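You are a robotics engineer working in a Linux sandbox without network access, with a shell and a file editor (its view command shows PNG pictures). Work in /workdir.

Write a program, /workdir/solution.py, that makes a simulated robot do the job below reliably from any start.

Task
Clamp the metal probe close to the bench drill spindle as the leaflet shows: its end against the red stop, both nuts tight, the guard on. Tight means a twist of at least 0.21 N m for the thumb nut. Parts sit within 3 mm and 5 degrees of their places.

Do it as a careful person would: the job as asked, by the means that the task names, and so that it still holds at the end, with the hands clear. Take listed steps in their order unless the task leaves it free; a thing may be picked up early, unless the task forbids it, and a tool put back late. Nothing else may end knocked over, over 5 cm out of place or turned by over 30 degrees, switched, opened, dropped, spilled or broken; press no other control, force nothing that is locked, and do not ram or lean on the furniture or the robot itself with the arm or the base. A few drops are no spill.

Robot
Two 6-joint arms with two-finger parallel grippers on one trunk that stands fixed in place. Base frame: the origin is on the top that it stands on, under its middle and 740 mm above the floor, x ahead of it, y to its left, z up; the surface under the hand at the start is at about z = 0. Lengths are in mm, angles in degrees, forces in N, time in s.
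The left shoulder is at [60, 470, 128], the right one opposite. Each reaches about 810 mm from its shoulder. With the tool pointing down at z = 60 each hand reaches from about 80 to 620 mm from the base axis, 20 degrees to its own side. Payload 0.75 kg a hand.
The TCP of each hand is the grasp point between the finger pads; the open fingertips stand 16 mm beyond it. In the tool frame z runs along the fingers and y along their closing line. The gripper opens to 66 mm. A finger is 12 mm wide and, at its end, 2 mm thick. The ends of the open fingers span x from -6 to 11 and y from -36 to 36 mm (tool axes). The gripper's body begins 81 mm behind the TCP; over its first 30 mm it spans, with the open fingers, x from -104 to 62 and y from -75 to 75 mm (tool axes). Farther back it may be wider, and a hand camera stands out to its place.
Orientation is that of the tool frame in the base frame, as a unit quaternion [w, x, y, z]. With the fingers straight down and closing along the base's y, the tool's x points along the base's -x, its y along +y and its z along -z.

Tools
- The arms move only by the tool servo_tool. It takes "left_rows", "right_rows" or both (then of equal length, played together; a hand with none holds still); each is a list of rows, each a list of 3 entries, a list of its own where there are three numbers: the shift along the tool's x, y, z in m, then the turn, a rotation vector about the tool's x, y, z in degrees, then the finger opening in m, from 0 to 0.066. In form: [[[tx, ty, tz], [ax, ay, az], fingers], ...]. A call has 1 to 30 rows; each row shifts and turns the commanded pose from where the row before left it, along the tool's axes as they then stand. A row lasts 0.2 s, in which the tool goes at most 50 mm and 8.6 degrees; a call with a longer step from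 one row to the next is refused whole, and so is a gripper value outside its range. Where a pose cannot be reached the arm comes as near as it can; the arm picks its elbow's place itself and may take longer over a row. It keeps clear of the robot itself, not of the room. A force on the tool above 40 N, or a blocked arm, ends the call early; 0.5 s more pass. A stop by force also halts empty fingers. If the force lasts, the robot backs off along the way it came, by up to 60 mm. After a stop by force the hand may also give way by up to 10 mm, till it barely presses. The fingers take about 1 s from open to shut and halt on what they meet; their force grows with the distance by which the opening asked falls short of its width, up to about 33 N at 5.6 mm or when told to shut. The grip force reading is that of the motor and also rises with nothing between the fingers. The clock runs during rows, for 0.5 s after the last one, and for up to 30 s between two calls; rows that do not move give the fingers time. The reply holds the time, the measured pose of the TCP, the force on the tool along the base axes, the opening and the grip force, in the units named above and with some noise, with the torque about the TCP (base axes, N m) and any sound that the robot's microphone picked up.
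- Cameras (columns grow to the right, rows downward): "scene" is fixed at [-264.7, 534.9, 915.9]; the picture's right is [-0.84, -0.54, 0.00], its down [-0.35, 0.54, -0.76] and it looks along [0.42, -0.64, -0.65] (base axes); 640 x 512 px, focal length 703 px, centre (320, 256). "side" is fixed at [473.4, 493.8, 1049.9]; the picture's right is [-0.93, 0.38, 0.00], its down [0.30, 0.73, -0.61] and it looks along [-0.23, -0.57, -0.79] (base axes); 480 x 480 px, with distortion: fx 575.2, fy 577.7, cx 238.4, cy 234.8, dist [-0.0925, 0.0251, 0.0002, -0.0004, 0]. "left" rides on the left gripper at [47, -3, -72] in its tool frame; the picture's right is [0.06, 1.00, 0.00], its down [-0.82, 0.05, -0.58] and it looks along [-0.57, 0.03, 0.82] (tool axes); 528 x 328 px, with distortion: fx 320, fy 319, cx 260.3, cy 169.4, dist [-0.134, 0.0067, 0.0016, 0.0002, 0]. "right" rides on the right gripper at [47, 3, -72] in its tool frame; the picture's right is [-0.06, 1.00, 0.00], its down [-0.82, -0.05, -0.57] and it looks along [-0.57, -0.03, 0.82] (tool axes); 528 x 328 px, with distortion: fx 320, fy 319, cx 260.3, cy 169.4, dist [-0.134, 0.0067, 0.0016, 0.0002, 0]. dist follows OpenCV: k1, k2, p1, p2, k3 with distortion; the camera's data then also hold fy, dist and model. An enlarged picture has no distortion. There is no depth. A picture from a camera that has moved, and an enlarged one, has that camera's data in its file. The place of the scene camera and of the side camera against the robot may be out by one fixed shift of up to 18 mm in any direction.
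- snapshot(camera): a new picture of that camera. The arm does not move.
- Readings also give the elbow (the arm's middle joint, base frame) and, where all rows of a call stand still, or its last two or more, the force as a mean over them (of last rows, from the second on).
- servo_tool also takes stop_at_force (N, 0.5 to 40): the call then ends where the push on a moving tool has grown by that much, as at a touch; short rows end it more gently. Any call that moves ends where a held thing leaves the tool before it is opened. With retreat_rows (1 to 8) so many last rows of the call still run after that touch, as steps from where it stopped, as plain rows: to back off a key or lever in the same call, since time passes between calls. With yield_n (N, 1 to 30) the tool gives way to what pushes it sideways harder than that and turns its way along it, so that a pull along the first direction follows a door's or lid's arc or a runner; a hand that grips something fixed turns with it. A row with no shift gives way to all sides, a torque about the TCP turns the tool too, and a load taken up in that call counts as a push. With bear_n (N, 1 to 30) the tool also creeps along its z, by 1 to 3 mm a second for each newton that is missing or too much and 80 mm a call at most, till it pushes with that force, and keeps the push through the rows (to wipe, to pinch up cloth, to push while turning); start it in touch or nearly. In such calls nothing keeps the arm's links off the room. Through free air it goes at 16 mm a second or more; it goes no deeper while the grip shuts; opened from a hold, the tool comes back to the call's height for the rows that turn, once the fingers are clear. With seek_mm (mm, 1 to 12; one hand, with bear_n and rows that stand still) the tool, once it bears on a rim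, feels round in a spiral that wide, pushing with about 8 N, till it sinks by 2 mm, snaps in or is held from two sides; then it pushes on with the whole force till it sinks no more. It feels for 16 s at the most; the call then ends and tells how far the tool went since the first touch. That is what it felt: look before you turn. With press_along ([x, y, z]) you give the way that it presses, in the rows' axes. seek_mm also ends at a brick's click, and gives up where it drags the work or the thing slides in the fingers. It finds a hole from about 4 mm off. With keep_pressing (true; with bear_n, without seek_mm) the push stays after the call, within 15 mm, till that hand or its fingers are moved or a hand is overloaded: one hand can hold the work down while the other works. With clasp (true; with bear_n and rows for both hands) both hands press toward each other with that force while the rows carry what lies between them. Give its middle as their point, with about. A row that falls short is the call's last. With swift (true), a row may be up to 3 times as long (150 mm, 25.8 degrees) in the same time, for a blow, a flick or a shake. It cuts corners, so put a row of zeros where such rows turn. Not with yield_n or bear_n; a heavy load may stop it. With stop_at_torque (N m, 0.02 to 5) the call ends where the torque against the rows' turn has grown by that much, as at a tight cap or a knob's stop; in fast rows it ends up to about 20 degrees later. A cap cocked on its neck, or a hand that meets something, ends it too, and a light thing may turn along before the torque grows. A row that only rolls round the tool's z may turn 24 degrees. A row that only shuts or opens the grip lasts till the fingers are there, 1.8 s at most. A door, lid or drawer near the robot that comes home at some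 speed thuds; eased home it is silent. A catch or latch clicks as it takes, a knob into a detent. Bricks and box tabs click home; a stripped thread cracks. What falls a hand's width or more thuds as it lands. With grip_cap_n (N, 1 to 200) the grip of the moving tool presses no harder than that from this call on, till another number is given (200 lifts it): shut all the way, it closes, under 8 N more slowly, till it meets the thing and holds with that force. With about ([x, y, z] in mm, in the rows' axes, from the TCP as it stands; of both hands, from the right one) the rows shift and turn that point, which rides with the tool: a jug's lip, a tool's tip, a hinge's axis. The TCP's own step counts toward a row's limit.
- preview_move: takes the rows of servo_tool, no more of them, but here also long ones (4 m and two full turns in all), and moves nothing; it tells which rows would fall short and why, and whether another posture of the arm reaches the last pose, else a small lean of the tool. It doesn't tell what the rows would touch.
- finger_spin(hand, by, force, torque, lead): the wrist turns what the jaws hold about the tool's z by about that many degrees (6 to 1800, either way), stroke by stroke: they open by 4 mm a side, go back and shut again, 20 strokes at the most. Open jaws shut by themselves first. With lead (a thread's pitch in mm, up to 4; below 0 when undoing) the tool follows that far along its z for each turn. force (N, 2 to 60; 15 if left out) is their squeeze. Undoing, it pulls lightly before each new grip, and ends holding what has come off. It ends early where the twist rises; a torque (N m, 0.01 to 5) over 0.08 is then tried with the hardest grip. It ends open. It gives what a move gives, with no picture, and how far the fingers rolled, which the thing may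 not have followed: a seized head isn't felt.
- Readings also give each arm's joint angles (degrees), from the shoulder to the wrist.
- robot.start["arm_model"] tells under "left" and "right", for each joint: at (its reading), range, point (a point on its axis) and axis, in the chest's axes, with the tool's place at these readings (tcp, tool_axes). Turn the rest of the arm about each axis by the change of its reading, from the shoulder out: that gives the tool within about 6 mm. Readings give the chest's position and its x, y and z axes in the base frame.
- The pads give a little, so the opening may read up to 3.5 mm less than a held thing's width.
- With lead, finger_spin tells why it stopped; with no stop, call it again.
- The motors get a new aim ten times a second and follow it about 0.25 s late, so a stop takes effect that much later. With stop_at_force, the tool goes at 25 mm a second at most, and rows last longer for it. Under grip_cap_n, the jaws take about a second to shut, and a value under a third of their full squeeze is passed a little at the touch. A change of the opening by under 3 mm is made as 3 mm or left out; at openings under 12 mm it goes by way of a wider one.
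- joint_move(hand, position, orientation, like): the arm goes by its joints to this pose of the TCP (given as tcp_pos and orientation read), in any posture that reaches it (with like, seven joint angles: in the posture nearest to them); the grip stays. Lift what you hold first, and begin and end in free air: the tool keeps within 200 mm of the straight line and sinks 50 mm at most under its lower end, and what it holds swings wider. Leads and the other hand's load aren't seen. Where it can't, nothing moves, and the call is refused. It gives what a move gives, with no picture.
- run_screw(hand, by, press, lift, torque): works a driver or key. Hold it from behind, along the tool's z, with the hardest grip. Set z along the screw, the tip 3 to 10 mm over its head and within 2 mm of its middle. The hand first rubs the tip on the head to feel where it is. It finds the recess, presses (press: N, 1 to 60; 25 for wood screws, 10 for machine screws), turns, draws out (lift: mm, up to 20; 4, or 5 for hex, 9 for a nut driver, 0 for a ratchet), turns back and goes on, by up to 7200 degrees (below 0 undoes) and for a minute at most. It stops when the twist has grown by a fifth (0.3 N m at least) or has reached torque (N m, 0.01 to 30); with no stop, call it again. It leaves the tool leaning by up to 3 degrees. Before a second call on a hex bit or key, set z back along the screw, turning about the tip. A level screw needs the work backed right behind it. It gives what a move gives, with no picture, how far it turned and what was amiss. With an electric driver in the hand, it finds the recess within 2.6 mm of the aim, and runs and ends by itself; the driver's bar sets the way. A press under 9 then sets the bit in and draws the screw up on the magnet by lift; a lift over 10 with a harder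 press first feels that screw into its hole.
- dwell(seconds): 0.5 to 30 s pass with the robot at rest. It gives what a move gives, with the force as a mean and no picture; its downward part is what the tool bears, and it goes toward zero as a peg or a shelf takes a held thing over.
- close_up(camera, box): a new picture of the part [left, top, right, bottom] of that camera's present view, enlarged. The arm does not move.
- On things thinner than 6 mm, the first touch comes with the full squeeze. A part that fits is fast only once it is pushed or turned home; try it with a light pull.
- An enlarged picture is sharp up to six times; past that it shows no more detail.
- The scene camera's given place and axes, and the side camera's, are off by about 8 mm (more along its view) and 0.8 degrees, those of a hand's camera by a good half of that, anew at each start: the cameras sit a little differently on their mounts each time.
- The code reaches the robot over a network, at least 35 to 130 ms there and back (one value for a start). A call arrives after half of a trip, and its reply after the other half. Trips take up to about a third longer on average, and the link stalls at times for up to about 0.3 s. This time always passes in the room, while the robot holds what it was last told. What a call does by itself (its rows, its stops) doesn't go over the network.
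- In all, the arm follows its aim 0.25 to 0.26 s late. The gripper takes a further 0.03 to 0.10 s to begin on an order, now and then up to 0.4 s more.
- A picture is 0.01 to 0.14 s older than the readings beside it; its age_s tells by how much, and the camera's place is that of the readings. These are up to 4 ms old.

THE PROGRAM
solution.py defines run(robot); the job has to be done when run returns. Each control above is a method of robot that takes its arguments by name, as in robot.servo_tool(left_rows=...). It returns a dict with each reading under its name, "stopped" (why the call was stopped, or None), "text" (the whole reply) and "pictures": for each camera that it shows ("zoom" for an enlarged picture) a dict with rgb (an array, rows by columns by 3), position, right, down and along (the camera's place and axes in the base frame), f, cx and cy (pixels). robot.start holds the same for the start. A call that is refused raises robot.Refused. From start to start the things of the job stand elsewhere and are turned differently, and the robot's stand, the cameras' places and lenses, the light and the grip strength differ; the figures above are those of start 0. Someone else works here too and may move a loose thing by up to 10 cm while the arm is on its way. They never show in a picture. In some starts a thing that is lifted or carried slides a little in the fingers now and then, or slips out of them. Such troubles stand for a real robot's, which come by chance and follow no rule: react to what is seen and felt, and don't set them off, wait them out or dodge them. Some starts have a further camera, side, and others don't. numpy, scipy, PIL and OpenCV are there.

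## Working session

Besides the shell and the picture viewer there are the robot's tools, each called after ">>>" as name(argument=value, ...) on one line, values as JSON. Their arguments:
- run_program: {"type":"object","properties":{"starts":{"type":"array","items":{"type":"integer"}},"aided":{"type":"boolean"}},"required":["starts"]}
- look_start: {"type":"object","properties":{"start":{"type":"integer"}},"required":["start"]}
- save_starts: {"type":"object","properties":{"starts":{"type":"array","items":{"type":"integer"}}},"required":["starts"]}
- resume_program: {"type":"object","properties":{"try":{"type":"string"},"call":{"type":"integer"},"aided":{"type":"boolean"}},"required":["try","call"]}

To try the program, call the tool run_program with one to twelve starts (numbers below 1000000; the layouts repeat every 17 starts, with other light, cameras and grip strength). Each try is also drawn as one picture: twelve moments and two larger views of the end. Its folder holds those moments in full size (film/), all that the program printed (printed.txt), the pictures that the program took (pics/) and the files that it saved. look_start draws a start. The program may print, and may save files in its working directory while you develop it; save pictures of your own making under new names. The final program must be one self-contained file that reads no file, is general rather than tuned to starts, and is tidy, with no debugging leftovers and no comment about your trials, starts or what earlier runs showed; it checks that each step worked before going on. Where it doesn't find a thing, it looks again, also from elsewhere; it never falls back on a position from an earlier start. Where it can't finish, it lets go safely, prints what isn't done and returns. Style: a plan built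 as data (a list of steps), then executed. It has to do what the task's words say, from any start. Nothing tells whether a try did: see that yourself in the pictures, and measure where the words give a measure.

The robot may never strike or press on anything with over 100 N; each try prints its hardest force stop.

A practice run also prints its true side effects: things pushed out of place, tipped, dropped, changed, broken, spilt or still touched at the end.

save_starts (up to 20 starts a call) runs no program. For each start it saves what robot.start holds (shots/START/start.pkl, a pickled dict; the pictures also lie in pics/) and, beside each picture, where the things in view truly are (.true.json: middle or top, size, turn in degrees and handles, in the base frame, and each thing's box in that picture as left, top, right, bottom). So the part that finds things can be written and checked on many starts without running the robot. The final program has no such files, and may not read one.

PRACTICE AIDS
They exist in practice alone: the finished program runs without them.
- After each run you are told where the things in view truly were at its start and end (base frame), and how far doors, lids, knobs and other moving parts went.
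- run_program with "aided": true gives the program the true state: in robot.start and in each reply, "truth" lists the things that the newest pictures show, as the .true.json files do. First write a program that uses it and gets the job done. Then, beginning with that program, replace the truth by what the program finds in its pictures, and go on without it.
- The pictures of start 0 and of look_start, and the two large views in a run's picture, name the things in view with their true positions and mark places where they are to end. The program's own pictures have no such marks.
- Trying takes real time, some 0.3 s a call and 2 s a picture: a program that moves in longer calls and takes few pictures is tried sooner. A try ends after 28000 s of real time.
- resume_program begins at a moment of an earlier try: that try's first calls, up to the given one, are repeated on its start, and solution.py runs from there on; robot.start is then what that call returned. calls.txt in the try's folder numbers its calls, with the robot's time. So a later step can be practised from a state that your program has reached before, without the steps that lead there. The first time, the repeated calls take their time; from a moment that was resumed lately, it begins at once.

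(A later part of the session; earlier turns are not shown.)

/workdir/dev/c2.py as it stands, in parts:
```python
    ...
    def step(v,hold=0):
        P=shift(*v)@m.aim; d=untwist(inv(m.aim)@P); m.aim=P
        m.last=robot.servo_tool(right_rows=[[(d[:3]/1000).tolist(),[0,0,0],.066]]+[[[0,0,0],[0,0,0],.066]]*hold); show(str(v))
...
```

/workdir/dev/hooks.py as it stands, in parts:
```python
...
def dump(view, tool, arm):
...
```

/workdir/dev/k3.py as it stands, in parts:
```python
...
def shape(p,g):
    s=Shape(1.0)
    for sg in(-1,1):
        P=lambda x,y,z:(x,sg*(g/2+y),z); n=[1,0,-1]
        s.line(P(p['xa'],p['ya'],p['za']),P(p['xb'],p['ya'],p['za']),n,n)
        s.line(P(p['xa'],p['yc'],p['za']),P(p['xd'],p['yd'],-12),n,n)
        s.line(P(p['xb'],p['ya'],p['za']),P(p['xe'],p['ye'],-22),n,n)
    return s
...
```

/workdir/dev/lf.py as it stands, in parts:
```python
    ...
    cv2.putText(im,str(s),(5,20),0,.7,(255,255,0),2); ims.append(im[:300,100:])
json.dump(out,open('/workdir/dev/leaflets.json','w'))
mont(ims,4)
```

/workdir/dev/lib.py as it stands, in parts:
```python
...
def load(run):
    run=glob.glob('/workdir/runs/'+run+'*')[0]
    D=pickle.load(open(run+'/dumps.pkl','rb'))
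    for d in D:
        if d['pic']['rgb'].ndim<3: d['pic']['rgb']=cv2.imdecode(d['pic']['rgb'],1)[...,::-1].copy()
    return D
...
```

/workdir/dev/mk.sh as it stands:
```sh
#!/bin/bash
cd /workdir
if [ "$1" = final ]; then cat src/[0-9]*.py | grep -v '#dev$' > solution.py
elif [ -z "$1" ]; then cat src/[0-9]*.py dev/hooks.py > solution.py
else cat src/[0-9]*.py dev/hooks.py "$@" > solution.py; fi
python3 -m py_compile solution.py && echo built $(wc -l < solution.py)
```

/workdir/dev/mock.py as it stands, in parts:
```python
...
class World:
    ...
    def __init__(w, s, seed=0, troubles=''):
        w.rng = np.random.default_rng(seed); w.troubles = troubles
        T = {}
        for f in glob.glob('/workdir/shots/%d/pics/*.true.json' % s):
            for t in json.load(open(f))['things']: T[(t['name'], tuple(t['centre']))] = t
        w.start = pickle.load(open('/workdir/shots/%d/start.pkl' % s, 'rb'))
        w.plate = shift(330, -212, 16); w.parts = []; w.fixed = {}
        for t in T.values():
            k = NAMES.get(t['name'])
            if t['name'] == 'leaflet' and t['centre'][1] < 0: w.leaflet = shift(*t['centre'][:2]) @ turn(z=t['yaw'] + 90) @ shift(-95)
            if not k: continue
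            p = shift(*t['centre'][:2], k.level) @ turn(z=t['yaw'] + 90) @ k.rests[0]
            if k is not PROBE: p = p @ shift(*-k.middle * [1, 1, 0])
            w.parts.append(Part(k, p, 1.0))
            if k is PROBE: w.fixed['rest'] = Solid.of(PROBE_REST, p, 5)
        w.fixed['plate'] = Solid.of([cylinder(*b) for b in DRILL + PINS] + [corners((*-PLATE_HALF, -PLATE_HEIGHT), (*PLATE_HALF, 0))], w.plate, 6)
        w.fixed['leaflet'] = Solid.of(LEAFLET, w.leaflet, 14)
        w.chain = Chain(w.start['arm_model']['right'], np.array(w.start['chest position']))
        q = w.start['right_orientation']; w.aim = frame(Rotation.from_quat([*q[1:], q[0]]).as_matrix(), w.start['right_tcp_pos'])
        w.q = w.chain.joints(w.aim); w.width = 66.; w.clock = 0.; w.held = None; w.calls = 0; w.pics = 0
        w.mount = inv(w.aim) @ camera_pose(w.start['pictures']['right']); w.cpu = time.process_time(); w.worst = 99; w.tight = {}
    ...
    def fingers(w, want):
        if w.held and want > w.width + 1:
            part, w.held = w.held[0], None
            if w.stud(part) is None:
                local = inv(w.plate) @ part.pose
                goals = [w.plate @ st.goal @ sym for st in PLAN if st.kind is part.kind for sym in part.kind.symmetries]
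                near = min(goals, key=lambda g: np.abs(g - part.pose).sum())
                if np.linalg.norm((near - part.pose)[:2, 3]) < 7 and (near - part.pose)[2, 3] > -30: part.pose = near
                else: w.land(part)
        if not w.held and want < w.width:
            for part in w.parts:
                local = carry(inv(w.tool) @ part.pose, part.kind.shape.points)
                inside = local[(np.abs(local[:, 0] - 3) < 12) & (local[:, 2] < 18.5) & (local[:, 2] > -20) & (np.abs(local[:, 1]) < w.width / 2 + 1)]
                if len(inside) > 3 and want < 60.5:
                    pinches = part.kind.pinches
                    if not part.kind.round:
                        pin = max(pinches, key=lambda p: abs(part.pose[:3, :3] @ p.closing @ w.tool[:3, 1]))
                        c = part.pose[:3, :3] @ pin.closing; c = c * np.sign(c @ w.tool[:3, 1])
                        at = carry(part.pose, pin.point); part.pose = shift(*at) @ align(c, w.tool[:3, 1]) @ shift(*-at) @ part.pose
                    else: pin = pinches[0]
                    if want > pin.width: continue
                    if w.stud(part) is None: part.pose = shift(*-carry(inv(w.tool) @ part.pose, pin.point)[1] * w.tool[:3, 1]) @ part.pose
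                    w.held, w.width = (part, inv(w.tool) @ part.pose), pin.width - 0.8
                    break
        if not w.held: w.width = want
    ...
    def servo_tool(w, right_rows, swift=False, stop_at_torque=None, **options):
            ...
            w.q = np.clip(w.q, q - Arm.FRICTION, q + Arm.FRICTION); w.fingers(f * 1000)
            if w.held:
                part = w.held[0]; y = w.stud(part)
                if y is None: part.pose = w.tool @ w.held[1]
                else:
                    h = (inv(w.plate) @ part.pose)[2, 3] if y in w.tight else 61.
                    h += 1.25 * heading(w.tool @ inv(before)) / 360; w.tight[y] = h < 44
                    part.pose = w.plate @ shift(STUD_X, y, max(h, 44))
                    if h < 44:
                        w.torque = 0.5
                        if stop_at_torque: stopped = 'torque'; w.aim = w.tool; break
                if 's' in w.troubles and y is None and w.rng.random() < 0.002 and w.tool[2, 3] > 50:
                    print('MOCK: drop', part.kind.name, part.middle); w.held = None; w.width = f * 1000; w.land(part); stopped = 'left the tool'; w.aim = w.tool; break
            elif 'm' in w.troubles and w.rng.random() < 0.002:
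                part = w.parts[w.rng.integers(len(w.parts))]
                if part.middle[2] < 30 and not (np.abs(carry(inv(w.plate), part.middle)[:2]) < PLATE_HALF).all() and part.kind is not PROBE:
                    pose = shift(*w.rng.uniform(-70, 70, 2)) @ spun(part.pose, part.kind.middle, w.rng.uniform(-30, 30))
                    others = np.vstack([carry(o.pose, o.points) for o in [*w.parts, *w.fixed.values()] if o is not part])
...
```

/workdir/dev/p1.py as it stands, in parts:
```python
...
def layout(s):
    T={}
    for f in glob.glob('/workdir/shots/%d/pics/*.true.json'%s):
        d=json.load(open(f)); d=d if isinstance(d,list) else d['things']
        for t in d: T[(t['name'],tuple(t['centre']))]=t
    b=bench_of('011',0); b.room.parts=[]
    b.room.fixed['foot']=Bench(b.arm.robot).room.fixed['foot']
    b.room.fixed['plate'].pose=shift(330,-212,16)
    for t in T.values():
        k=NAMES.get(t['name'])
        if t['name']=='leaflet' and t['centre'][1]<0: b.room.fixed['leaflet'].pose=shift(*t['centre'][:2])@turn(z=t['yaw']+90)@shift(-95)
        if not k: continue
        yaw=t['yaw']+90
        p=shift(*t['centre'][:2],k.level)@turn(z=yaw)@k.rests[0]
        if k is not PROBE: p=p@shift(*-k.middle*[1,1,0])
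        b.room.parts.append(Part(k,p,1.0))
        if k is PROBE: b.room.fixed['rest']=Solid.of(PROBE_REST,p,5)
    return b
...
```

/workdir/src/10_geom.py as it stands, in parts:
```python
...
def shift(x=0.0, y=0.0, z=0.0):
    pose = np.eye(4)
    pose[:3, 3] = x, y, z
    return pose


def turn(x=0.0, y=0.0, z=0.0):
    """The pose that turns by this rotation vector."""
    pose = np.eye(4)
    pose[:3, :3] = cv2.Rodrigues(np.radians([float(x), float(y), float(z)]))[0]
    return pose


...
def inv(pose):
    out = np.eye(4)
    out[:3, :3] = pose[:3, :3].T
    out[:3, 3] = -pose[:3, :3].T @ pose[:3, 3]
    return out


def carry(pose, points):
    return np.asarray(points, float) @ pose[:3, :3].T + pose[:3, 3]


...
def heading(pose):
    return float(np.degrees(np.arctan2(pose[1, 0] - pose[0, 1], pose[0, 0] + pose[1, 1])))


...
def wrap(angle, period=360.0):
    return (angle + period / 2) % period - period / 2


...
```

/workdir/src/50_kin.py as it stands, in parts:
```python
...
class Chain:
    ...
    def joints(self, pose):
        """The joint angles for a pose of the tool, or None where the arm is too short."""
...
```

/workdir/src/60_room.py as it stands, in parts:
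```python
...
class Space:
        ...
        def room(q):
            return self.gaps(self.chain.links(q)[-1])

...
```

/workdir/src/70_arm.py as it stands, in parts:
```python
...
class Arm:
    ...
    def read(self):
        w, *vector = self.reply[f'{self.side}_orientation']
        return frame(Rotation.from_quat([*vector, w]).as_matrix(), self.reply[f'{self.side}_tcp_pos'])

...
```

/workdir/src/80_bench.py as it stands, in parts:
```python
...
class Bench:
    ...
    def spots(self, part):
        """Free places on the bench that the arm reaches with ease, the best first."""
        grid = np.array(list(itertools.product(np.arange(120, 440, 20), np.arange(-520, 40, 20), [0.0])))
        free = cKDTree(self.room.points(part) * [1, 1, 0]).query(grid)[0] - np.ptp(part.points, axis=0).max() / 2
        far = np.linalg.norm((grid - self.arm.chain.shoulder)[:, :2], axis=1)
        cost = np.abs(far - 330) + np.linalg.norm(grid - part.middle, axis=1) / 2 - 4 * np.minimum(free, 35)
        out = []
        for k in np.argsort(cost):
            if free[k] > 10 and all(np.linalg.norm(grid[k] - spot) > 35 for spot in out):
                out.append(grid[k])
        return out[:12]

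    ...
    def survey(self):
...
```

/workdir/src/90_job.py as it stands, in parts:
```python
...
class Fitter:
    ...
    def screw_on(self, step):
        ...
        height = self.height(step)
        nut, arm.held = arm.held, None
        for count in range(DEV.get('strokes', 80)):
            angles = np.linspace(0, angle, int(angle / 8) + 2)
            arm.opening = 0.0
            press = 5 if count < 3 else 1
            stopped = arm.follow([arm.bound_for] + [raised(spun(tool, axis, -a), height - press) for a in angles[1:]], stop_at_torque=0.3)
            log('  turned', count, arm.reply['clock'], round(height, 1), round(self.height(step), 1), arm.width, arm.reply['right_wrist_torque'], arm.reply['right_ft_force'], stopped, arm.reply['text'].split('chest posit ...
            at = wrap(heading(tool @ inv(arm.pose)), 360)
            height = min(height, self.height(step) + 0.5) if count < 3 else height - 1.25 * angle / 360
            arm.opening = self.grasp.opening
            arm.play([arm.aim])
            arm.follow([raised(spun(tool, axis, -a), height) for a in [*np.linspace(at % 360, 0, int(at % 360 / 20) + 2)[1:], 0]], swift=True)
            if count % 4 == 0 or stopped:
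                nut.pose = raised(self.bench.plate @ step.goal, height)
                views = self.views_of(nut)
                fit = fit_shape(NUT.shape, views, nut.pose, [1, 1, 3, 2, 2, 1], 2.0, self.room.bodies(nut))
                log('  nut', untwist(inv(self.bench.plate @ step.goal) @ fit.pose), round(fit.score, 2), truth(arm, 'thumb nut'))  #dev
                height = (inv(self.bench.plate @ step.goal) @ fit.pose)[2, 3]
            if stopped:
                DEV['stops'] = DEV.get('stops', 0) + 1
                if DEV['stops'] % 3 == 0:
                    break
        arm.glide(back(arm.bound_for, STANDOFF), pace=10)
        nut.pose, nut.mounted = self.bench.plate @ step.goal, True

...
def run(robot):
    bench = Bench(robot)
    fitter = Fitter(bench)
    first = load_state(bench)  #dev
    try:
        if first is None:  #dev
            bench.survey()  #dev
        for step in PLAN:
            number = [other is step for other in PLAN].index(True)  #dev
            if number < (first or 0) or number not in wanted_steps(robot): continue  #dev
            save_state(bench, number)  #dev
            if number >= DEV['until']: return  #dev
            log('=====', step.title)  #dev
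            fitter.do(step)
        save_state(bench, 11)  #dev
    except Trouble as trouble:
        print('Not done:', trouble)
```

View /workdir/pics/m.png

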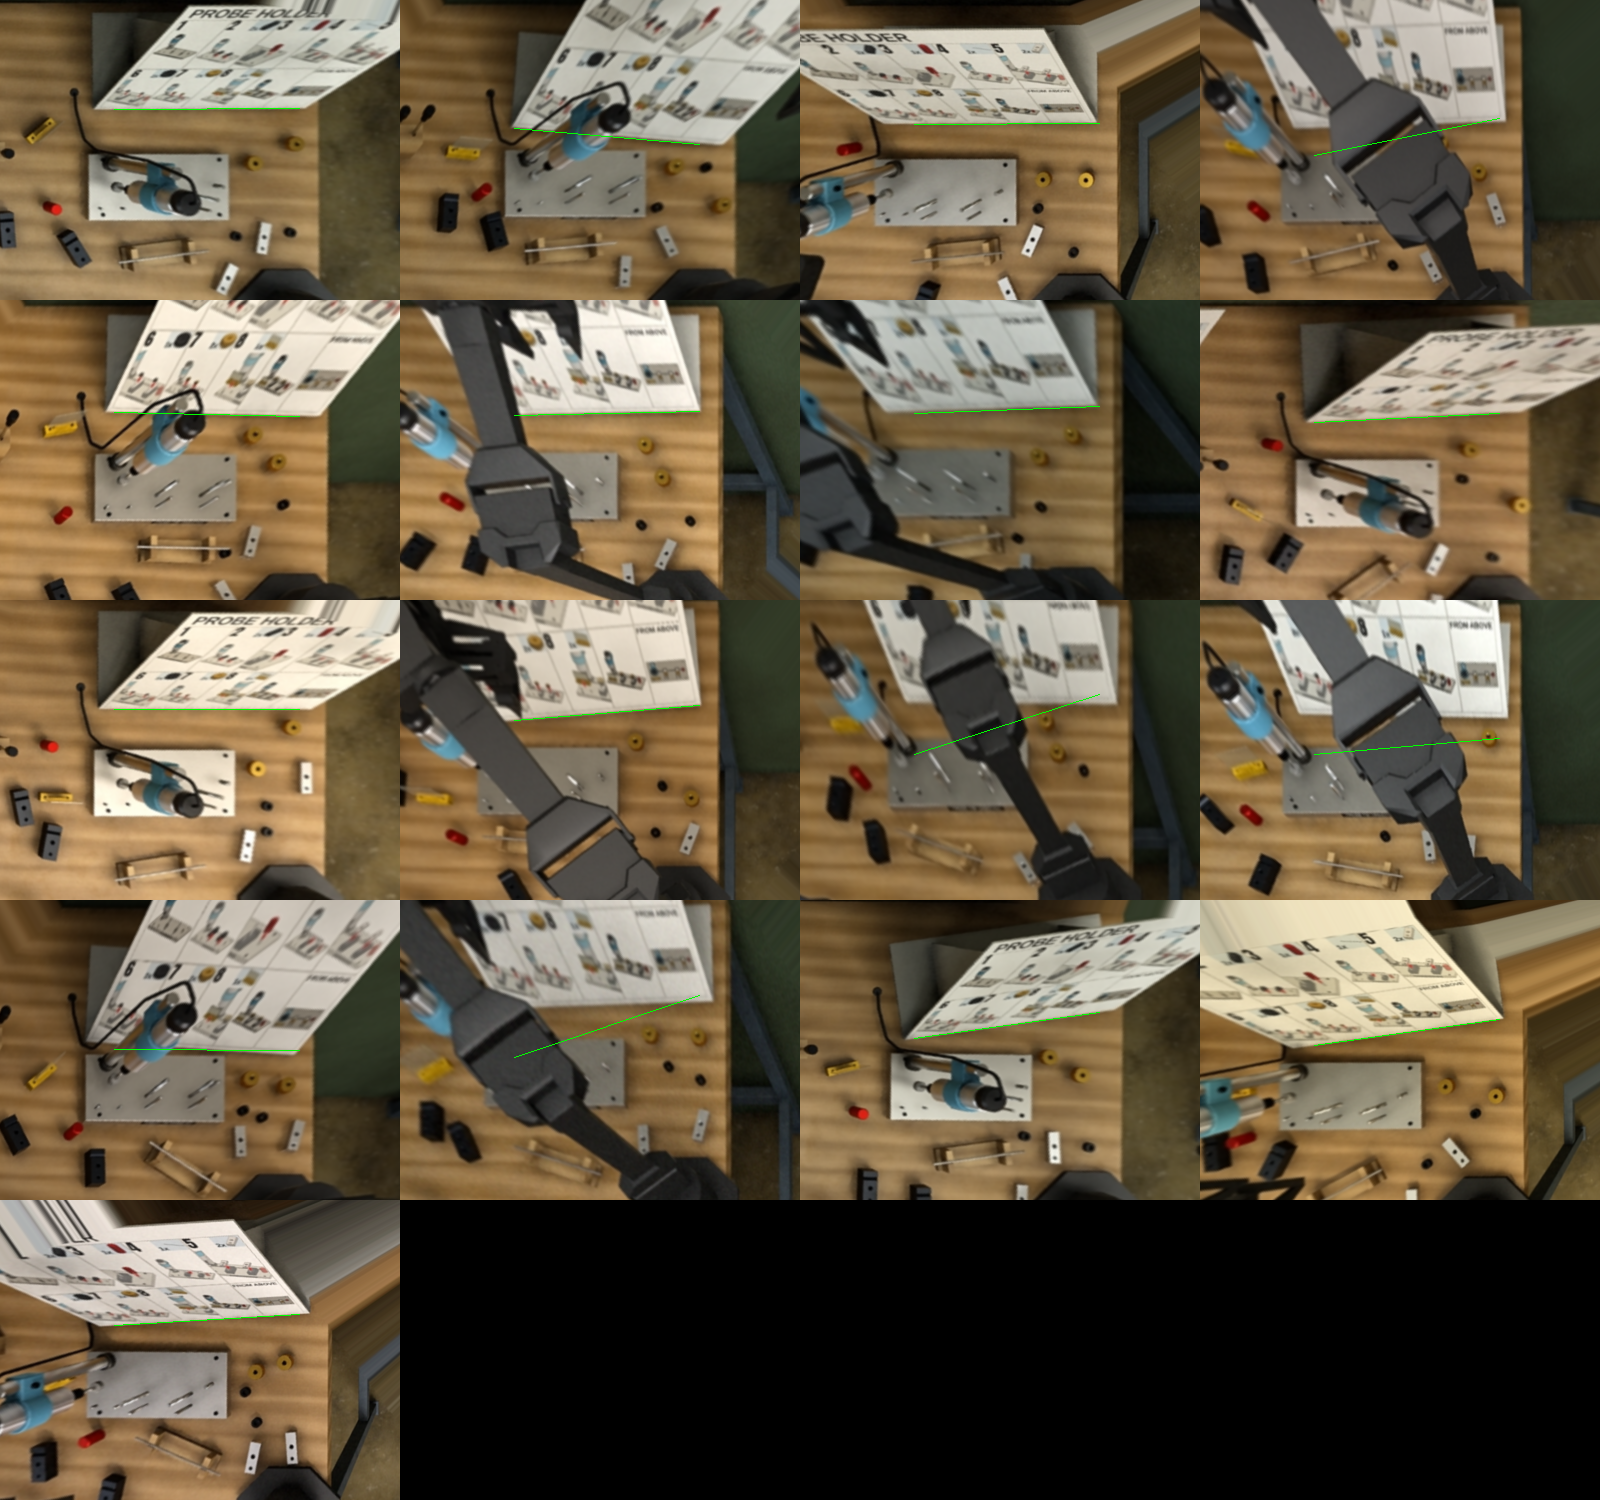

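```bash
cd /workdir; python3 - <<'E'
import json,re
L=json.load(open('dev/leaflets.json'))
L.update({'3':[450,-312,2],'10':[493,-312,0],'11':[468,-312,-1],'13':[492,-312,2],'12':[400,-312,-3]})
json.dump(L,open('dev/leaflets.json','w'))
p='dev/p1.py'; s=open(p).read()
s=s.replace("""        if t['name']=='leaflet' and t['centre'][1]<0: b.room.fixed['leaflet'].pose=shift(*t['centre'][:2])@turn(z=t['yaw']+90)@shift(-95)\n""","")
s=s.replace("    for t in T.values():\n        k=","    x,y,a=json.load(open('/workdir/dev/leaflets.json'))[str(s)]; b.room.fixed['leaflet'].pose=shift(x-3,y)@turn(z=a)\n    for t in T.values():\n        k=")
open(p,'w').write(s)
p='dev/mock.py'; s=open(p).read()
s=s.replace("""            if t['name'] == 'leaflet' and t['centre'][1] < 0: w.leaflet = shift(*t['centre'][:2]) @ turn(z=t['yaw'] + 90) @ shift(-95)\n""","")
s=s.replace("        for t in T.values():\n            k =","        x, y, a = json.load(open('/workdir/dev/leaflets.json'))[str(s)]; w.leaflet = shift(x - 3, y) @ turn(z=a)\n        for t in T.values():\n            k =")
s=s.replace("local = carry(inv(w.tool) @ part.pose, part.kind.shape.points)","local = carry(inv(w.tool) @ part.pose, part.kind.cloud)")
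open(p,'w').write(s)
p='src/80_bench.py'; s=open(p).read()
s=s.replace("np.arange(-520, 40, 20)","np.arange(-480, 40, 20)")
open(p,'w').write(s)
p='src/90_job.py'; s=open(p).read()
s=s.replace("at = wrap(heading(tool @ inv(arm.pose)), 360)","at = np.clip(angle / 2 + wrap(heading(tool @ inv(arm.pose)) - angle / 2), 0, angle)")
s=s.replace("at % 360","at")
s=s.replace("""        if first is None:  #dev
            bench.survey()  #dev
""","""        if first is None:  #dev
            bench.survey()  #dev
        if False:  #dev
            pass  #dev
""") if False else s
open(p,'w').write(s)
E
dev/mk.sh dev/x13.py; (for s in 1 9 2 3; do python3 dev/mock.py $s > /tmp/m$s.txt 2>&1; done &  for s in 13 8 12 14; do python3 dev/mock.py $s > /tmp/m$s.txt 2>&1; done; wait); grep -h "RESULT\|TROUBLE\|FAILED\|Error\|MOCK\|stroke\|detour" /tmp/m{1,9,2,3,13,8,12,14}.txt | cut -c1-200
```

```text
built 1917
  stroke 110 [ 19.38  13.9  108.2   26.01  83.17  40.36]
MOCK: near 1.4 [ 316. -279.   53.]
MOCK: near 1.1 [ 316. -279.   53.]
MOCK: near 0.8 [ 316. -279.   52.]
MOCK: near 1.4 [ 315. -278.   52.]
MOCK: near 0.5 [ 316. -279.   52.]
MOCK: near 1.3 [ 315. -278.   51.]
MOCK: near 0.2 [ 316. -279.   51.]
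MOCK: near 1.1 [ 315. -278.   51.]
MOCK: near -0.2 [ 316. -279.   51.]
MOCK: near 1.0 [ 315. -278.   51.]
MOCK: near -0.5 [ 316. -279.   51.]
MOCK: near 0.8 [ 315. -278.   50.]
MOCK: near -0.8 [ 316. -279.   50.]
MOCK: near 1.3 [ 335. -292.   89.]
RESULT ['1'] -+---+-+--- clock 481 calls 285 pics 81 cpu 15 worst gap -0.8
detour [ 187.   -310.      4.75] 20 0.0 0 [ 122.4 -160.     0.     0.     0.     0. ]
  stroke 90 [ 29.85  18.2  101.59  31.96  78.74  53.23]
MOCK: near 1.3 [ 315. -192.   57.]
MOCK: near 1.1 [ 315. -192.   57.]
MOCK: near 0.8 [ 315. -192.   57.]
MOCK: near 0.6 [ 315. -192.   56.]
MOCK: near 0.3 [ 315. -192.   56.]
MOCK: near 0.0 [ 315. -192.   56.]
MOCK: near 0.0 [ 315. -192.   56.]
MOCK: near 0.1 [ 315. -192.   55.]
MOCK: near 0.1 [ 315. -192.   55.]
MOCK: near 1.4 [ 314. -192.   55.]
MOCK: near 0.1 [ 315. -192.   55.]
MOCK: near 1.3 [ 314. -192.   55.]
MOCK: near 0.1 [ 315. -192.   54.]
MOCK: near 1.2 [ 314. -192.   54.]
MOCK: near 0.1 [ 315. -192.   54.]
MOCK: near 1.1 [ 314. -192.   54.]
RESULT ['9'] +---+-+---- clock 485 calls 306 pics 89 cpu 22 worst gap 0.0
RESULT ['2'] -+---+-+--- clock 176 calls 170 pics 86 cpu 12 worst gap 3.2
RESULT ['3'] ++++------+ clock 242 calls 167 pics 73 cpu 18 worst gap 1.6
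detour [ 224.   -499.      4.75] 25 0.0 0 [ 242.08 -478.8     0.      0.      0.     30.  ]
RESULT ['13'] +++++------ clock 262 calls 183 pics 79 cpu 21 worst gap 3.1
  stroke 90 [ 29.83  18.19 101.58  31.96  78.75  53.22]
MOCK: near 1.4 [ 315. -192.   57.]
MOCK: near 1.1 [ 315. -192.   57.]
MOCK: near 0.8 [ 315. -192.   57.]
MOCK: near 0.6 [ 315. -192.   56.]
MOCK: near 0.3 [ 315. -192.   56.]
MOCK: near 0.1 [ 315. -192.   56.]
MOCK: near 0.0 [ 315. -192.   56.]
MOCK: near 0.0 [ 315. -192.   55.]
MOCK: near 1.5 [ 314. -192.   55.]
MOCK: near 0.1 [ 315. -192.   55.]
MOCK: near 1.4 [ 314. -192.   55.]
MOCK: near 0.1 [ 315. -192.   55.]
MOCK: near 1.3 [ 314. -192.   55.]
MOCK: near 0.1 [ 315. -192.   54.]
MOCK: near 1.2 [ 314. -192.   54.]
MOCK: near 0.1 [ 315. -192.   54.]
MOCK: near 1.1 [ 314. -192.   54.]
RESULT ['8'] +---+-+---- clock 460 calls 288 pics 83 cpu 19 worst gap 0.0
detour [352.   9.  29.] 5 6.0 0 [ 120. -180.    0.    0.    0.    0.]
RESULT ['12'] ++++------+ clock 241 calls 180 pics 79 cpu 20 worst gap 1.9
RESULT ['14'] -+---+-+--- clock 194 calls 171 pics 85 cpu 14 worst gap 4.0
```

```bash
cd /workdir; grep -A14 "stroke" /tmp/m1.txt | cut -c1-150; grep "  nut" /tmp/m1.txt
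```

```text
  stroke 110 [ 19.38  13.9  108.2   26.01  83.17  40.36]
  held [ 0.03 -0.09  0.07 -0.01  0.02  0.  ] 0.8 width 28.8
  plate [-0.  0.  0.  0.  0. -0.] 0.8 500
  settle 0 [ 0.02 -0.13 -0.05] 0.04 [-0.  0. -0.  0. -0. -0.]
  held [ 0.   -0.01 -0.   -0.   -0.   -0.  ] 0.8 width 28.8
  plate [-0.  0.  0.  0.  0. -0.] 0.8 500
  on tip 10.9 [ 6.08 -0.26 -9.01  0.07 -0.06 -0.01] [0.5, -0.2, -0.6]
  turned 0 166.5 10.9 5.9 28.8 [0, 0, 0] [0.5, -0.2, -0.6] None                                                                                 
  nut [0.   0.   6.35 0.   0.   0.  ] 0.1 []
  turned 1 173.5 6.4 1.3 28.8 [0, 0, 0] [0.5, -0.2, -0.6] None                                                                                 
  turned 2 180.3 1.8 -3.2 28.8 [0, 0, 0] [0.5, -0.2, -0.6] None                                                                                 
  turned 3 187.1 -2.7 -3.7 28.8 [0, 0, 0] [0.5, -0.2, -0.6] None                                                                                 
  turned 4 194.0 -3.0 -4.0 18.2 [0, 0, 0] [0.5, -0.2, -0.6] None                                                                                 
  nut [ 0.    0.   -3.42  0.    0.    0.  ] 0.1 []
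  turned 5 201.2 -3.4 -4.4 18.2 [0, 0, 0] [0.5, -0.2, -0.6] None                                                                                 
  nut [0.   0.   6.35 0.   0.   0.  ] 0.1 []
  nut [ 0.    0.   -3.42  0.    0.    0.  ] 0.1 []
  nut [ 0.    0.   -4.95  0.    0.    0.  ] 0.1 []
  nut [ 0.    0.   -6.47  0.    0.    0.  ] 0.1 []
  nut [ 0.  0. -8.  0.  0.  0.] 0.1 []
  nut [ 0.    0.   -9.53  0.    0.    0.  ] 0.1 []
  nut [  0.     0.   -11.06   0.     0.     0.  ] 0.1 []
  nut [  0.     0.   -12.58   0.     0.     0.  ] 0.1 []
  nut [  0.     0.   -14.11   0.     0.     0.  ] 0.1 []
  nut [  0.     0.   -15.64   0.     0.     0.  ] 0.1 []
  nut [  0.     0.   -17.17   0.     0.     0.  ] 0.1 []
  nut [  0.    0.  -18.7   0.    0.    0. ] 0.1 []
```

```bash
cd /workdir; python3 - <<'E'
p='dev/mock.py'; s=open(p).read()
s=s.replace("""                    if h < 44:
""","""                    w.q = w.chain.joints(shift(z=(part.pose - w.tool @ w.held[1])[2, 3]) @ w.tool)
                    if h < 44:
""")
open(p,'w').write(s)
p='src/90_job.py'; s=open(p).read()
s=s.replace("""                height = (inv(self.bench.plate @ step.goal) @ fit.pose)[2, 3]
""","""                height = (inv(self.bench.plate @ step.goal) @ fit.pose)[2, 3] if fit.score > 0.4 else height
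            height = max(height, -0.5)
""")
open(p,'w').write(s)
E
dev/mk.sh dev/x13.py; (for s in 1 ; do python3 dev/mock.py $s > /tmp/m$s.txt 2>&1; done &  for s in 9; do python3 dev/mock.py $s > /tmp/m$s.txt 2>&1; done; wait); grep -h "RESULT\|TROUBLE\|FAILED\|Error\|MOCK\|stroke\|detour" /tmp/m{1,9}.txt | cut -c1-200; grep turned /tmp/m9.txt | head -5 | cut -c1-100
```

```text
built 1918
  stroke 110 [ 19.38  13.9  108.2   26.01  83.17  40.36]
RESULT ['1'] -+---+-+-+- clock 473 calls 285 pics 81 cpu 16 worst gap 3.9
detour [ 187.   -310.      4.75] 20 0.0 0 [ 122.4 -160.     0.     0.     0.     0. ]
  stroke 90 [ 29.85  18.2  101.59  31.96  78.74  53.23]
RESULT ['9'] +---+-+---- clock 479 calls 306 pics 89 cpu 27 worst gap 3.9
  turned 0 206.6 17.0 16.7 28.8 [0, 0, 0] [0.4, -0.1, -0.8] None                                    
  turned 1 212.8 16.7 16.7 28.8 [0, 0, 0] [0.4, -0.1, -0.8] None                                    
  turned 2 218.9 16.7 16.4 28.8 [0, 0, 0] [0.4, -0.1, -0.8] None                                    
  turned 3 224.9 16.7 16.4 28.8 [0, 0, 0] [0.4, -0.1, -0.8] None                                    
  turned 4 230.9 16.4 16.1 28.8 [0, 0, 0] [0.4, -0.1, -0.8] None                                    
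```

>>> run_program(starts=[1,9,2,3,13,8,12,14], aided=true)

```text
start 1: the program ran to its end; ended at 393 s after 199 calls; force stops 0; side effects: none; picture: runs/013_start1/film.png
truly, at the start (base frame, mm): probe cradle middle [269.0, 36.0, 12.0], turned -94.0 degrees; strap clamp middle [156.0, -315.0, 5.0], turned -95.0 degrees; clamp collar middle [285.0, -383.0, 5.0], turned 84.0 degrees; probe cradle middle [232.0, -56.0, 12.0], turned -75.0 degrees; strap clamp middle [215.0, -398.0, 5.0], turned -66.0 degrees; clamp collar middle [365.0, -481.0, 5.0], turned 105.0 degrees; end stop middle [307.0, -28.0, 18.0], turned 114.0 degrees; spark guard middle [391.0, 5.0, 29.0], turned -96.0 degrees; short metal probe middle [198.0, -195.0, 26.0], turned -85.0 degrees; thumb nut middle [361.0, -409.0, 10.0], turned 81.0 degrees; thumb nut middle [286.0, -503.0, 10.0], turned 66.0 degrees; cylinder barrel middle [430.0, 485.0, 35.0], turned -90.0 degrees; rear head middle [237.0, 479.0, 12.0], turned -85.0 degrees; knurled bolt middle [401.0, 257.0, 67.0], turned 90.0 degrees; piston middle [420.0, 565.0, 56.0], turned -90.0 degrees; leaflet middle [524.0, -312.0, 133.0], turned -95.0 degrees
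truly, at the end (base frame, mm): probe cradle middle [269.0, 36.0, 12.0], turned -94.0 degrees; strap clamp middle [156.0, -315.0, 5.0], turned -95.0 degrees; clamp collar middle [312.0, -281.0, 56.0], turned 82.0 degrees; probe cradle middle [310.0, -281.0, 28.0], turned -90.0 degrees; strap clamp middle [308.0, -281.0, 45.0], turned -90.0 degrees; clamp collar middle [365.0, -481.0, 5.0], turned 105.0 degrees; end stop middle [307.0, -28.0, 18.0], turned 114.0 degrees; spark guard middle [391.0, 5.0, 29.0], turned -96.0 degrees; short metal probe middle [198.0, -195.0, 26.0], turned -85.0 degrees; thumb nut middle [311.0, -281.0, 70.0], turned 79.0 degrees; thumb nut middle [286.0, -503.0, 10.0], turned 66.0 degrees; small probe rest middle [198.0, -195.0, 14.0], turned -85.0 degrees; leaflet middle [524.0, -312.0, 133.0], turned -95.0 degrees; cylinder barrel middle [430.0, 485.0, 35.0], turned -90.0 degrees; rear head middle [237.0, 479.0, 12.0], turned -85.0 degrees; knurled bolt middle [401.0, 257.0, 67.0], turned 90.0 degrees

start 9: the program ran to its end; ended at 468 s after 250 calls; force stops 0; side effects: none; picture: runs/013_start9/film.png
truly, at the start (base frame, mm): probe cradle middle [316.0, 92.0, 12.0], turned -93.0 degrees; strap clamp middle [187.0, -310.0, 5.0], turned -113.0 degrees; clamp collar middle [230.0, -423.0, 5.0], turned 111.0 degrees; probe cradle middle [117.0, -148.0, 12.0], turned -59.0 degrees; strap clamp middle [216.0, -492.0, 5.0], turned -110.0 degrees; clamp collar middle [322.0, -436.0, 5.0], turned 114.0 degrees; end stop middle [215.0, -36.0, 18.0], turned 101.0 degrees; spark guard middle [294.0, 15.0, 29.0], turned -94.0 degrees; short metal probe middle [207.0, -181.0, 26.0], turned -94.0 degrees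; thumb nut middle [404.0, -386.0, 10.0], turned 82.0 degrees; thumb nut middle [293.0, -496.0, 10.0], turned 64.0 degrees; cylinder barrel middle [430.0, 485.0, 35.0], turned -90.0 degrees; rear head middle [237.0, 479.0, 12.0], turned -85.0 degrees; return spring middle [245.0, 560.0, 20.0], turned -90.0 degrees; knurled bolt middle [401.0, 257.0, 67.0], turned 90.0 degrees; piston middle [420.0, 565.0, 56.0], turned -90.0 degrees
truly, at the end (base frame, mm): probe cradle middle [316.0, 92.0, 12.0], turned -93.0 degrees; strap clamp middle [309.0, -194.0, 45.0], turned -89.0 degrees; clamp collar middle [230.0, -423.0, 5.0], turned 111.0 degrees; probe cradle middle [310.0, -195.0, 28.0], turned -90.0 degrees; strap clamp middle [216.0, -492.0, 5.0], turned -110.0 degrees; clamp collar middle [311.0, -195.0, 56.0], turned 128.0 degrees; end stop middle [215.0, -36.0, 18.0], turned 101.0 degrees; spark guard middle [294.0, 15.0, 29.0], turned -94.0 degrees; short metal probe middle [207.0, -181.0, 26.0], turned -94.0 degrees; thumb nut middle [311.0, -195.0, 70.0], turned 153.0 degrees; thumb nut middle [293.0, -496.0, 10.0], turned 64.0 degrees; small probe rest middle [207.0, -181.0, 14.0], turned -94.0 degrees; leaflet middle [562.0, -295.0, 133.0], turned -85.0 degrees; cylinder barrel middle [430.0, 485.0, 35.0], turned -90.0 degrees; rear head middle [237.0, 479.0, 12.0], turned -85.0 degrees; return spring middle [245.0, 560.0, 20.0], turned -90.0 degrees

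start 2: the program ran to its end; ended at 416 s after 150 calls; force stops 0; side effects: none; picture: runs/013_start2/film.png
truly, at the start (base frame, mm): probe cradle middle [280.0, 83.0, 12.0], turned -122.0 degrees; strap clamp middle [128.0, -333.0, 5.0], turned -65.0 degrees; clamp collar middle [292.0, -389.0, 5.0], turned 78.0 degrees; probe cradle middle [112.0, -170.0, 12.0], turned -110.0 degrees; strap clamp middle [231.0, -380.0, 5.0], turned -113.0 degrees; clamp collar middle [205.0, -459.0, 5.0], turned 69.0 degrees; end stop middle [413.0, -29.0, 18.0], turned 73.0 degrees; spark guard middle [305.0, -7.0, 29.0], turned -125.0 degrees; short metal probe middle [206.0, -243.0, 26.0], turned -84.0 degrees; thumb nut middle [352.0, -404.0, 10.0], turned 100.0 degrees; thumb nut middle [351.0, -488.0, 10.0], turned 72.0 degrees; cylinder barrel middle [430.0, 485.0, 35.0], turned -90.0 degrees; rear head middle [237.0, 479.0, 12.0], turned -85.0 degrees; return spring middle [245.0, 560.0, 20.0], turned -90.0 degrees; small probe rest middle [206.0, -243.0, 14.0], turned -84.0 degrees; knurled bolt middle [401.0, 257.0, 67.0], turned 90.0 degrees
truly, at the end (base frame, mm): probe cradle middle [280.0, 83.0, 12.0], turned -122.0 degrees; strap clamp middle [128.0, -333.0, 5.0], turned -65.0 degrees; clamp collar middle [311.0, -281.0, 56.0], turned -92.0 degrees; probe cradle middle [310.0, -281.0, 28.0], turned -90.0 degrees; strap clamp middle [309.0, -281.0, 45.0], turned -90.0 degrees; clamp collar middle [205.0, -459.0, 5.0], turned 69.0 degrees; end stop middle [413.0, -29.0, 18.0], turned 73.0 degrees; spark guard middle [305.0, -7.0, 29.0], turned -125.0 degrees; short metal probe middle [206.0, -243.0, 26.0], turned -84.0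 degrees; thumb nut middle [311.0, -281.0, 77.0], turned 92.0 degrees; thumb nut middle [351.0, -488.0, 10.0], turned 72.0 degrees; small probe rest middle [206.0, -243.0, 14.0], turned -84.0 degrees; leaflet middle [557.0, -296.0, 133.0], turned -90.0 degrees; cylinder barrel middle [430.0, 485.0, 35.0], turned -90.0 degrees; rear head middle [237.0, 479.0, 12.0], turned -85.0 degrees; return spring middle [245.0, 560.0, 20.0], turned -90.0 degrees

start 3: the program ran to its end; ended at 331 s after 192 calls; force stops 0; side effects: none; picture: runs/013_start3/film.png
truly, at the start (base frame, mm): probe cradle middle [256.0, 76.0, 12.0], turned -74.0 degrees; strap clamp middle [173.0, -366.0, 5.0], turned -63.0 degrees; clamp collar middle [179.0, -288.0, 5.0], turned 52.0 degrees; probe cradle middle [162.0, -23.0, 12.0], turned -81.0 degrees; strap clamp middle [285.0, -494.0, 5.0], turned -72.0 degrees; clamp collar middle [298.0, -398.0, 5.0], turned 109.0 degrees; end stop middle [280.0, -33.0, 18.0], turned 119.0 degrees; spark guard middle [411.0, 4.0, 29.0], turned -102.0 degrees; short metal probe middle [196.0, -185.0, 26.0], turned -77.0 degrees; thumb nut middle [414.0, -388.0, 10.0], turned 66.0 degrees; thumb nut middle [355.0, -463.0, 10.0], turned 103.0 degrees; cylinder barrel middle [430.0, 485.0, 35.0], turned -90.0 degrees; rear head middle [237.0, 479.0, 12.0], turned -85.0 degrees; knurled bolt middle [401.0, 257.0, 67.0], turned 90.0 degrees; return spring middle [245.0, 560.0, 20.0], turned -90.0 degrees; piston middle [420.0, 565.0, 56.0], turned -90.0 degrees
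truly, at the end (base frame, mm): probe cradle middle [310.0, -195.0, 28.0], turned -90.0 degrees; strap clamp middle [173.0, -366.0, 5.0], turned -63.0 degrees; clamp collar middle [179.0, -288.0, 5.0], turned 52.0 degrees; probe cradle middle [310.0, -281.0, 28.0], turned -89.0 degrees; strap clamp middle [285.0, -494.0, 5.0], turned -72.0 degrees; clamp collar middle [298.0, -398.0, 5.0], turned 109.0 degrees; end stop middle [330.0, -322.0, 34.0], turned 30.0 degrees; spark guard middle [286.0, -117.0, 45.0], turned -90.0 degrees; short metal probe middle [330.0, -221.0, 40.0], turned 90.0 degrees; thumb nut middle [414.0, -388.0, 10.0], turned 66.0 degrees; thumb nut middle [355.0, -463.0, 10.0], turned 103.0 degrees; small probe rest middle [197.0, -185.0, 14.0], turned -77.0 degrees; knurled bolt middle [401.0, 124.0, 67.0], turned 90.0 degrees; guide bush middle [235.0, 170.0, 11.0], turned 90.0 degrees; wiper ring middle [310.0, 175.0, 5.0], turned -90.0 degrees; knurled bolt middle [400.0, 168.0, 67.0], turned 90.0 degrees

start 13: the program ran to its end; ended at 354 s after 221 calls; force stops 0; side effects: none; picture: runs/013_start13/film.png
truly, at the start (base frame, mm): probe cradle middle [232.0, 31.0, 12.0], turned -90.0 degrees; strap clamp middle [195.0, -386.0, 5.0], turned -87.0 degrees; clamp collar middle [345.0, -434.0, 5.0], turned 65.0 degrees; probe cradle middle [192.0, -33.0, 12.0], turned -67.0 degrees; strap clamp middle [224.0, -499.0, 5.0], turned -104.0 degrees; clamp collar middle [318.0, -497.0, 5.0], turned 88.0 degrees; end stop middle [407.0, -16.0, 18.0], turned 57.0 degrees; spark guard middle [337.0, 28.0, 29.0], turned -59.0 degrees; short metal probe middle [148.0, -228.0, 26.0], turned -108.0 degrees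; thumb nut middle [401.0, -402.0, 10.0], turned 117.0 degrees; thumb nut middle [396.0, -497.0, 10.0], turned 68.0 degrees; cylinder barrel middle [430.0, 485.0, 35.0], turned -90.0 degrees; rear head middle [237.0, 479.0, 12.0], turned -85.0 degrees; return spring middle [245.0, 560.0, 20.0], turned -90.0 degrees; knurled bolt middle [401.0, 257.0, 67.0], turned 90.0 degrees; piston middle [420.0, 565.0, 56.0], turned -90.0 degrees
truly, at the end (base frame, mm): probe cradle middle [310.0, -281.0, 28.0], turned -91.0 degrees; strap clamp middle [195.0, -386.0, 5.0], turned -87.0 degrees; clamp collar middle [345.0, -434.0, 5.0], turned 65.0 degrees; probe cradle middle [310.0, -195.0, 28.0], turned -90.0 degrees; strap clamp middle [309.0, -195.0, 46.0], turned -91.0 degrees; clamp collar middle [318.0, -497.0, 5.0], turned 88.0 degrees; end stop middle [409.0, -17.0, 18.0], turned 57.0 degrees; spark guard middle [337.0, 28.0, 29.0], turned -59.0 degrees; short metal probe middle [330.0, -224.0, 40.0], turned 90.0 degrees; thumb nut middle [401.0, -402.0, 10.0], turned 117.0 degrees; thumb nut middle [396.0, -497.0, 10.0], turned 68.0 degrees; small probe rest middle [148.0, -228.0, 14.0], turned -108.0 degrees; leaflet middle [565.0, -309.0, 133.0], turned -88.0 degrees; cylinder barrel middle [430.0, 485.0, 35.0], turned -90.0 degrees; rear head middle [237.0, 479.0, 12.0], turned -85.0 degrees; return spring middle [245.0, 560.0, 20.0], turned -90.0 degrees

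start 8: the program ran to its end; ended at 435 s after 249 calls; force stops 0; side effects: none; picture: runs/013_start8/film.png
truly, at the start (base frame, mm): probe cradle middle [279.0, 65.0, 12.0], turned -79.0 degrees; strap clamp middle [203.0, -381.0, 5.0], turned -101.0 degrees; clamp collar middle [229.0, -424.0, 5.0], turned 90.0 degrees; probe cradle middle [212.0, 10.0, 12.0], turned -100.0 degrees; strap clamp middle [337.0, -496.0, 5.0], turned -90.0 degrees; clamp collar middle [280.0, -424.0, 5.0], turned 54.0 degrees; end stop middle [399.0, 15.0, 18.0], turned 93.0 degrees; spark guard middle [298.0, -2.0, 29.0], turned -92.0 degrees; short metal probe middle [155.0, -198.0, 26.0], turned -81.0 degrees; thumb nut middle [355.0, -394.0, 10.0], turned 67.0 degrees; thumb nut middle [436.0, -463.0, 10.0], turned 92.0 degrees; cylinder barrel middle [430.0, 485.0, 35.0], turned -90.0 degrees; rear head middle [237.0, 479.0, 12.0], turned -85.0 degrees; knurled bolt middle [401.0, 257.0, 67.0], turned 90.0 degrees; piston middle [420.0, 565.0, 56.0], turned -90.0 degrees; knurled bolt middle [401.0, 212.0, 67.0], turned 90.0 degrees
truly, at the end (base frame, mm): probe cradle middle [310.0, -195.0, 28.0], turned -90.0 degrees; strap clamp middle [203.0, -381.0, 5.0], turned -101.0 degrees; clamp collar middle [311.0, -195.0, 56.0], turned 29.0 degrees; probe cradle middle [212.0, 10.0, 12.0], turned -100.0 degrees; strap clamp middle [309.0, -195.0, 45.0], turned -90.0 degrees; clamp collar middle [280.0, -424.0, 5.0], turned 54.0 degrees; end stop middle [399.0, 15.0, 18.0], turned 93.0 degrees; spark guard middle [298.0, -2.0, 29.0], turned -92.0 degrees; short metal probe middle [155.0, -198.0, 26.0], turned -81.0 degrees; thumb nut middle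 [311.0, -195.0, 70.0], turned -53.0 degrees; thumb nut middle [436.0, -463.0, 10.0], turned 92.0 degrees; small probe rest middle [155.0, -198.0, 14.0], turned -81.0 degrees; leaflet middle [568.0, -298.0, 133.0], turned -90.0 degrees; cylinder barrel middle [430.0, 485.0, 35.0], turned -90.0 degrees; rear head middle [237.0, 479.0, 12.0], turned -85.0 degrees; knurled bolt middle [401.0, 257.0, 67.0], turned 90.0 degrees

start 12: the program ran to its end; ended at 211 s after 139 calls; force stops 0; side effects: none; picture: runs/013_start12/film.png
truly, at the start (base frame, mm): probe cradle middle [234.0, 64.0, 12.0], turned -63.0 degrees; strap clamp middle [226.0, -388.0, 5.0], turned -88.0 degrees; clamp collar middle [289.0, -397.0, 5.0], turned 77.0 degrees; probe cradle middle [170.0, -96.0, 12.0], turned -89.0 degrees; strap clamp middle [239.0, -499.0, 5.0], turned -107.0 degrees; clamp collar middle [276.0, -436.0, 5.0], turned 72.0 degrees; end stop middle [240.0, -50.0, 18.0], turned 115.0 degrees; spark guard middle [352.0, 9.0, 29.0], turned -49.0 degrees; short metal probe middle [169.0, -271.0, 26.0], turned -122.0 degrees; thumb nut middle [347.0, -403.0, 10.0], turned 69.0 degrees; thumb nut middle [336.0, -476.0, 10.0], turned 109.0 degrees; cylinder barrel middle [430.0, 485.0, 35.0], turned -90.0 degrees; knurled bolt middle [401.0, 257.0, 67.0], turned 90.0 degrees; rear head middle [237.0, 479.0, 12.0], turned -85.0 degrees; piston middle [420.0, 565.0, 56.0], turned -90.0 degrees; knurled bolt middle [401.0, 212.0, 67.0], turned 90.0 degrees
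truly, at the end (base frame, mm): probe cradle middle [310.0, -281.0, 28.0], turned -90.0 degrees; strap clamp middle [226.0, -388.0, 5.0], turned -88.0 degrees; clamp collar middle [289.0, -397.0, 5.0], turned 77.0 degrees; probe cradle middle [310.0, -195.0, 28.0], turned -90.0 degrees; strap clamp middle [239.0, -499.0, 5.0], turned -107.0 degrees; clamp collar middle [276.0, -436.0, 5.0], turned 72.0 degrees; end stop middle [330.0, -323.0, 34.0], turned -33.0 degrees; spark guard middle [352.0, 9.0, 29.0], turned -49.0 degrees; short metal probe middle [330.0, -222.0, 40.0], turned 90.0 degrees; thumb nut middle [347.0, -403.0, 10.0], turned 69.0 degrees; thumb nut middle [336.0, -476.0, 10.0], turned 109.0 degrees; leaflet middle [509.0, -295.0, 133.0], turned -93.0 degrees; small probe rest middle [169.0, -271.0, 14.0], turned -122.0 degrees; cylinder barrel middle [430.0, 485.0, 35.0], turned -90.0 degrees; knurled bolt middle [401.0, 257.0, 67.0], turned 90.0 degrees; rear head middle [237.0, 479.0, 12.0], turned -85.0 degrees

start 14: the program ran to its end; ended at 378 s after 148 calls; force stops 0; side effects: none; picture: runs/013_start14/film.png
truly, at the start (base frame, mm): probe cradle middle [128.0, -33.0, 12.0], turned -91.0 degrees; strap clamp middle [105.0, -338.0, 5.0], turned -93.0 degrees; clamp collar middle [230.0, -346.0, 5.0], turned 74.0 degrees; probe cradle middle [97.0, -138.0, 12.0], turned -88.0 degrees; strap clamp middle [210.0, -401.0, 5.0], turned -88.0 degrees; clamp collar middle [210.0, -474.0, 5.0], turned 77.0 degrees; end stop middle [275.0, -11.0, 18.0], turned 120.0 degrees; spark guard middle [361.0, 17.0, 29.0], turned -75.0 degrees; short metal probe middle [192.0, -241.0, 26.0], turned -81.0 degrees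; thumb nut middle [388.0, -384.0, 10.0], turned 91.0 degrees; thumb nut middle [353.0, -448.0, 10.0], turned 82.0 degrees; cylinder barrel middle [430.0, 485.0, 35.0], turned -90.0 degrees; rear head middle [237.0, 479.0, 12.0], turned -85.0 degrees; knurled bolt middle [401.0, 257.0, 67.0], turned 90.0 degrees; piston middle [420.0, 565.0, 56.0], turned -90.0 degrees; small probe rest middle [192.0, -241.0, 14.0], turned -81.0 degrees
truly, at the end (base frame, mm): probe cradle middle [128.0, -33.0, 12.0], turned -91.0 degrees; strap clamp middle [105.0, -338.0, 5.0], turned -93.0 degrees; clamp collar middle [230.0, -346.0, 5.0], turned 74.0 degrees; probe cradle middle [310.0, -281.0, 28.0], turned -91.0 degrees; strap clamp middle [309.0, -281.0, 45.0], turned -90.0 degrees; clamp collar middle [311.0, -281.0, 56.0], turned 15.0 degrees; end stop middle [275.0, -11.0, 18.0], turned 120.0 degrees; spark guard middle [361.0, 17.0, 29.0], turned -75.0 degrees; short metal probe middle [192.0, -241.0, 26.0], turned -81.0 degrees; thumb nut middle [311.0, -281.0, 74.0], turned 126.0 degrees; thumb nut middle [353.0, -448.0, 10.0], turned 82.0 degrees; small probe rest middle [192.0, -241.0, 14.0], turned -81.0 degrees; leaflet middle [546.0, -299.0, 133.0], turned -81.0 degrees; cylinder barrel middle [430.0, 485.0, 35.0], turned -90.0 degrees; rear head middle [237.0, 479.0, 12.0], turned -85.0 degrees; knurled bolt middle [401.0, 257.0, 67.0], turned 90.0 degrees
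```

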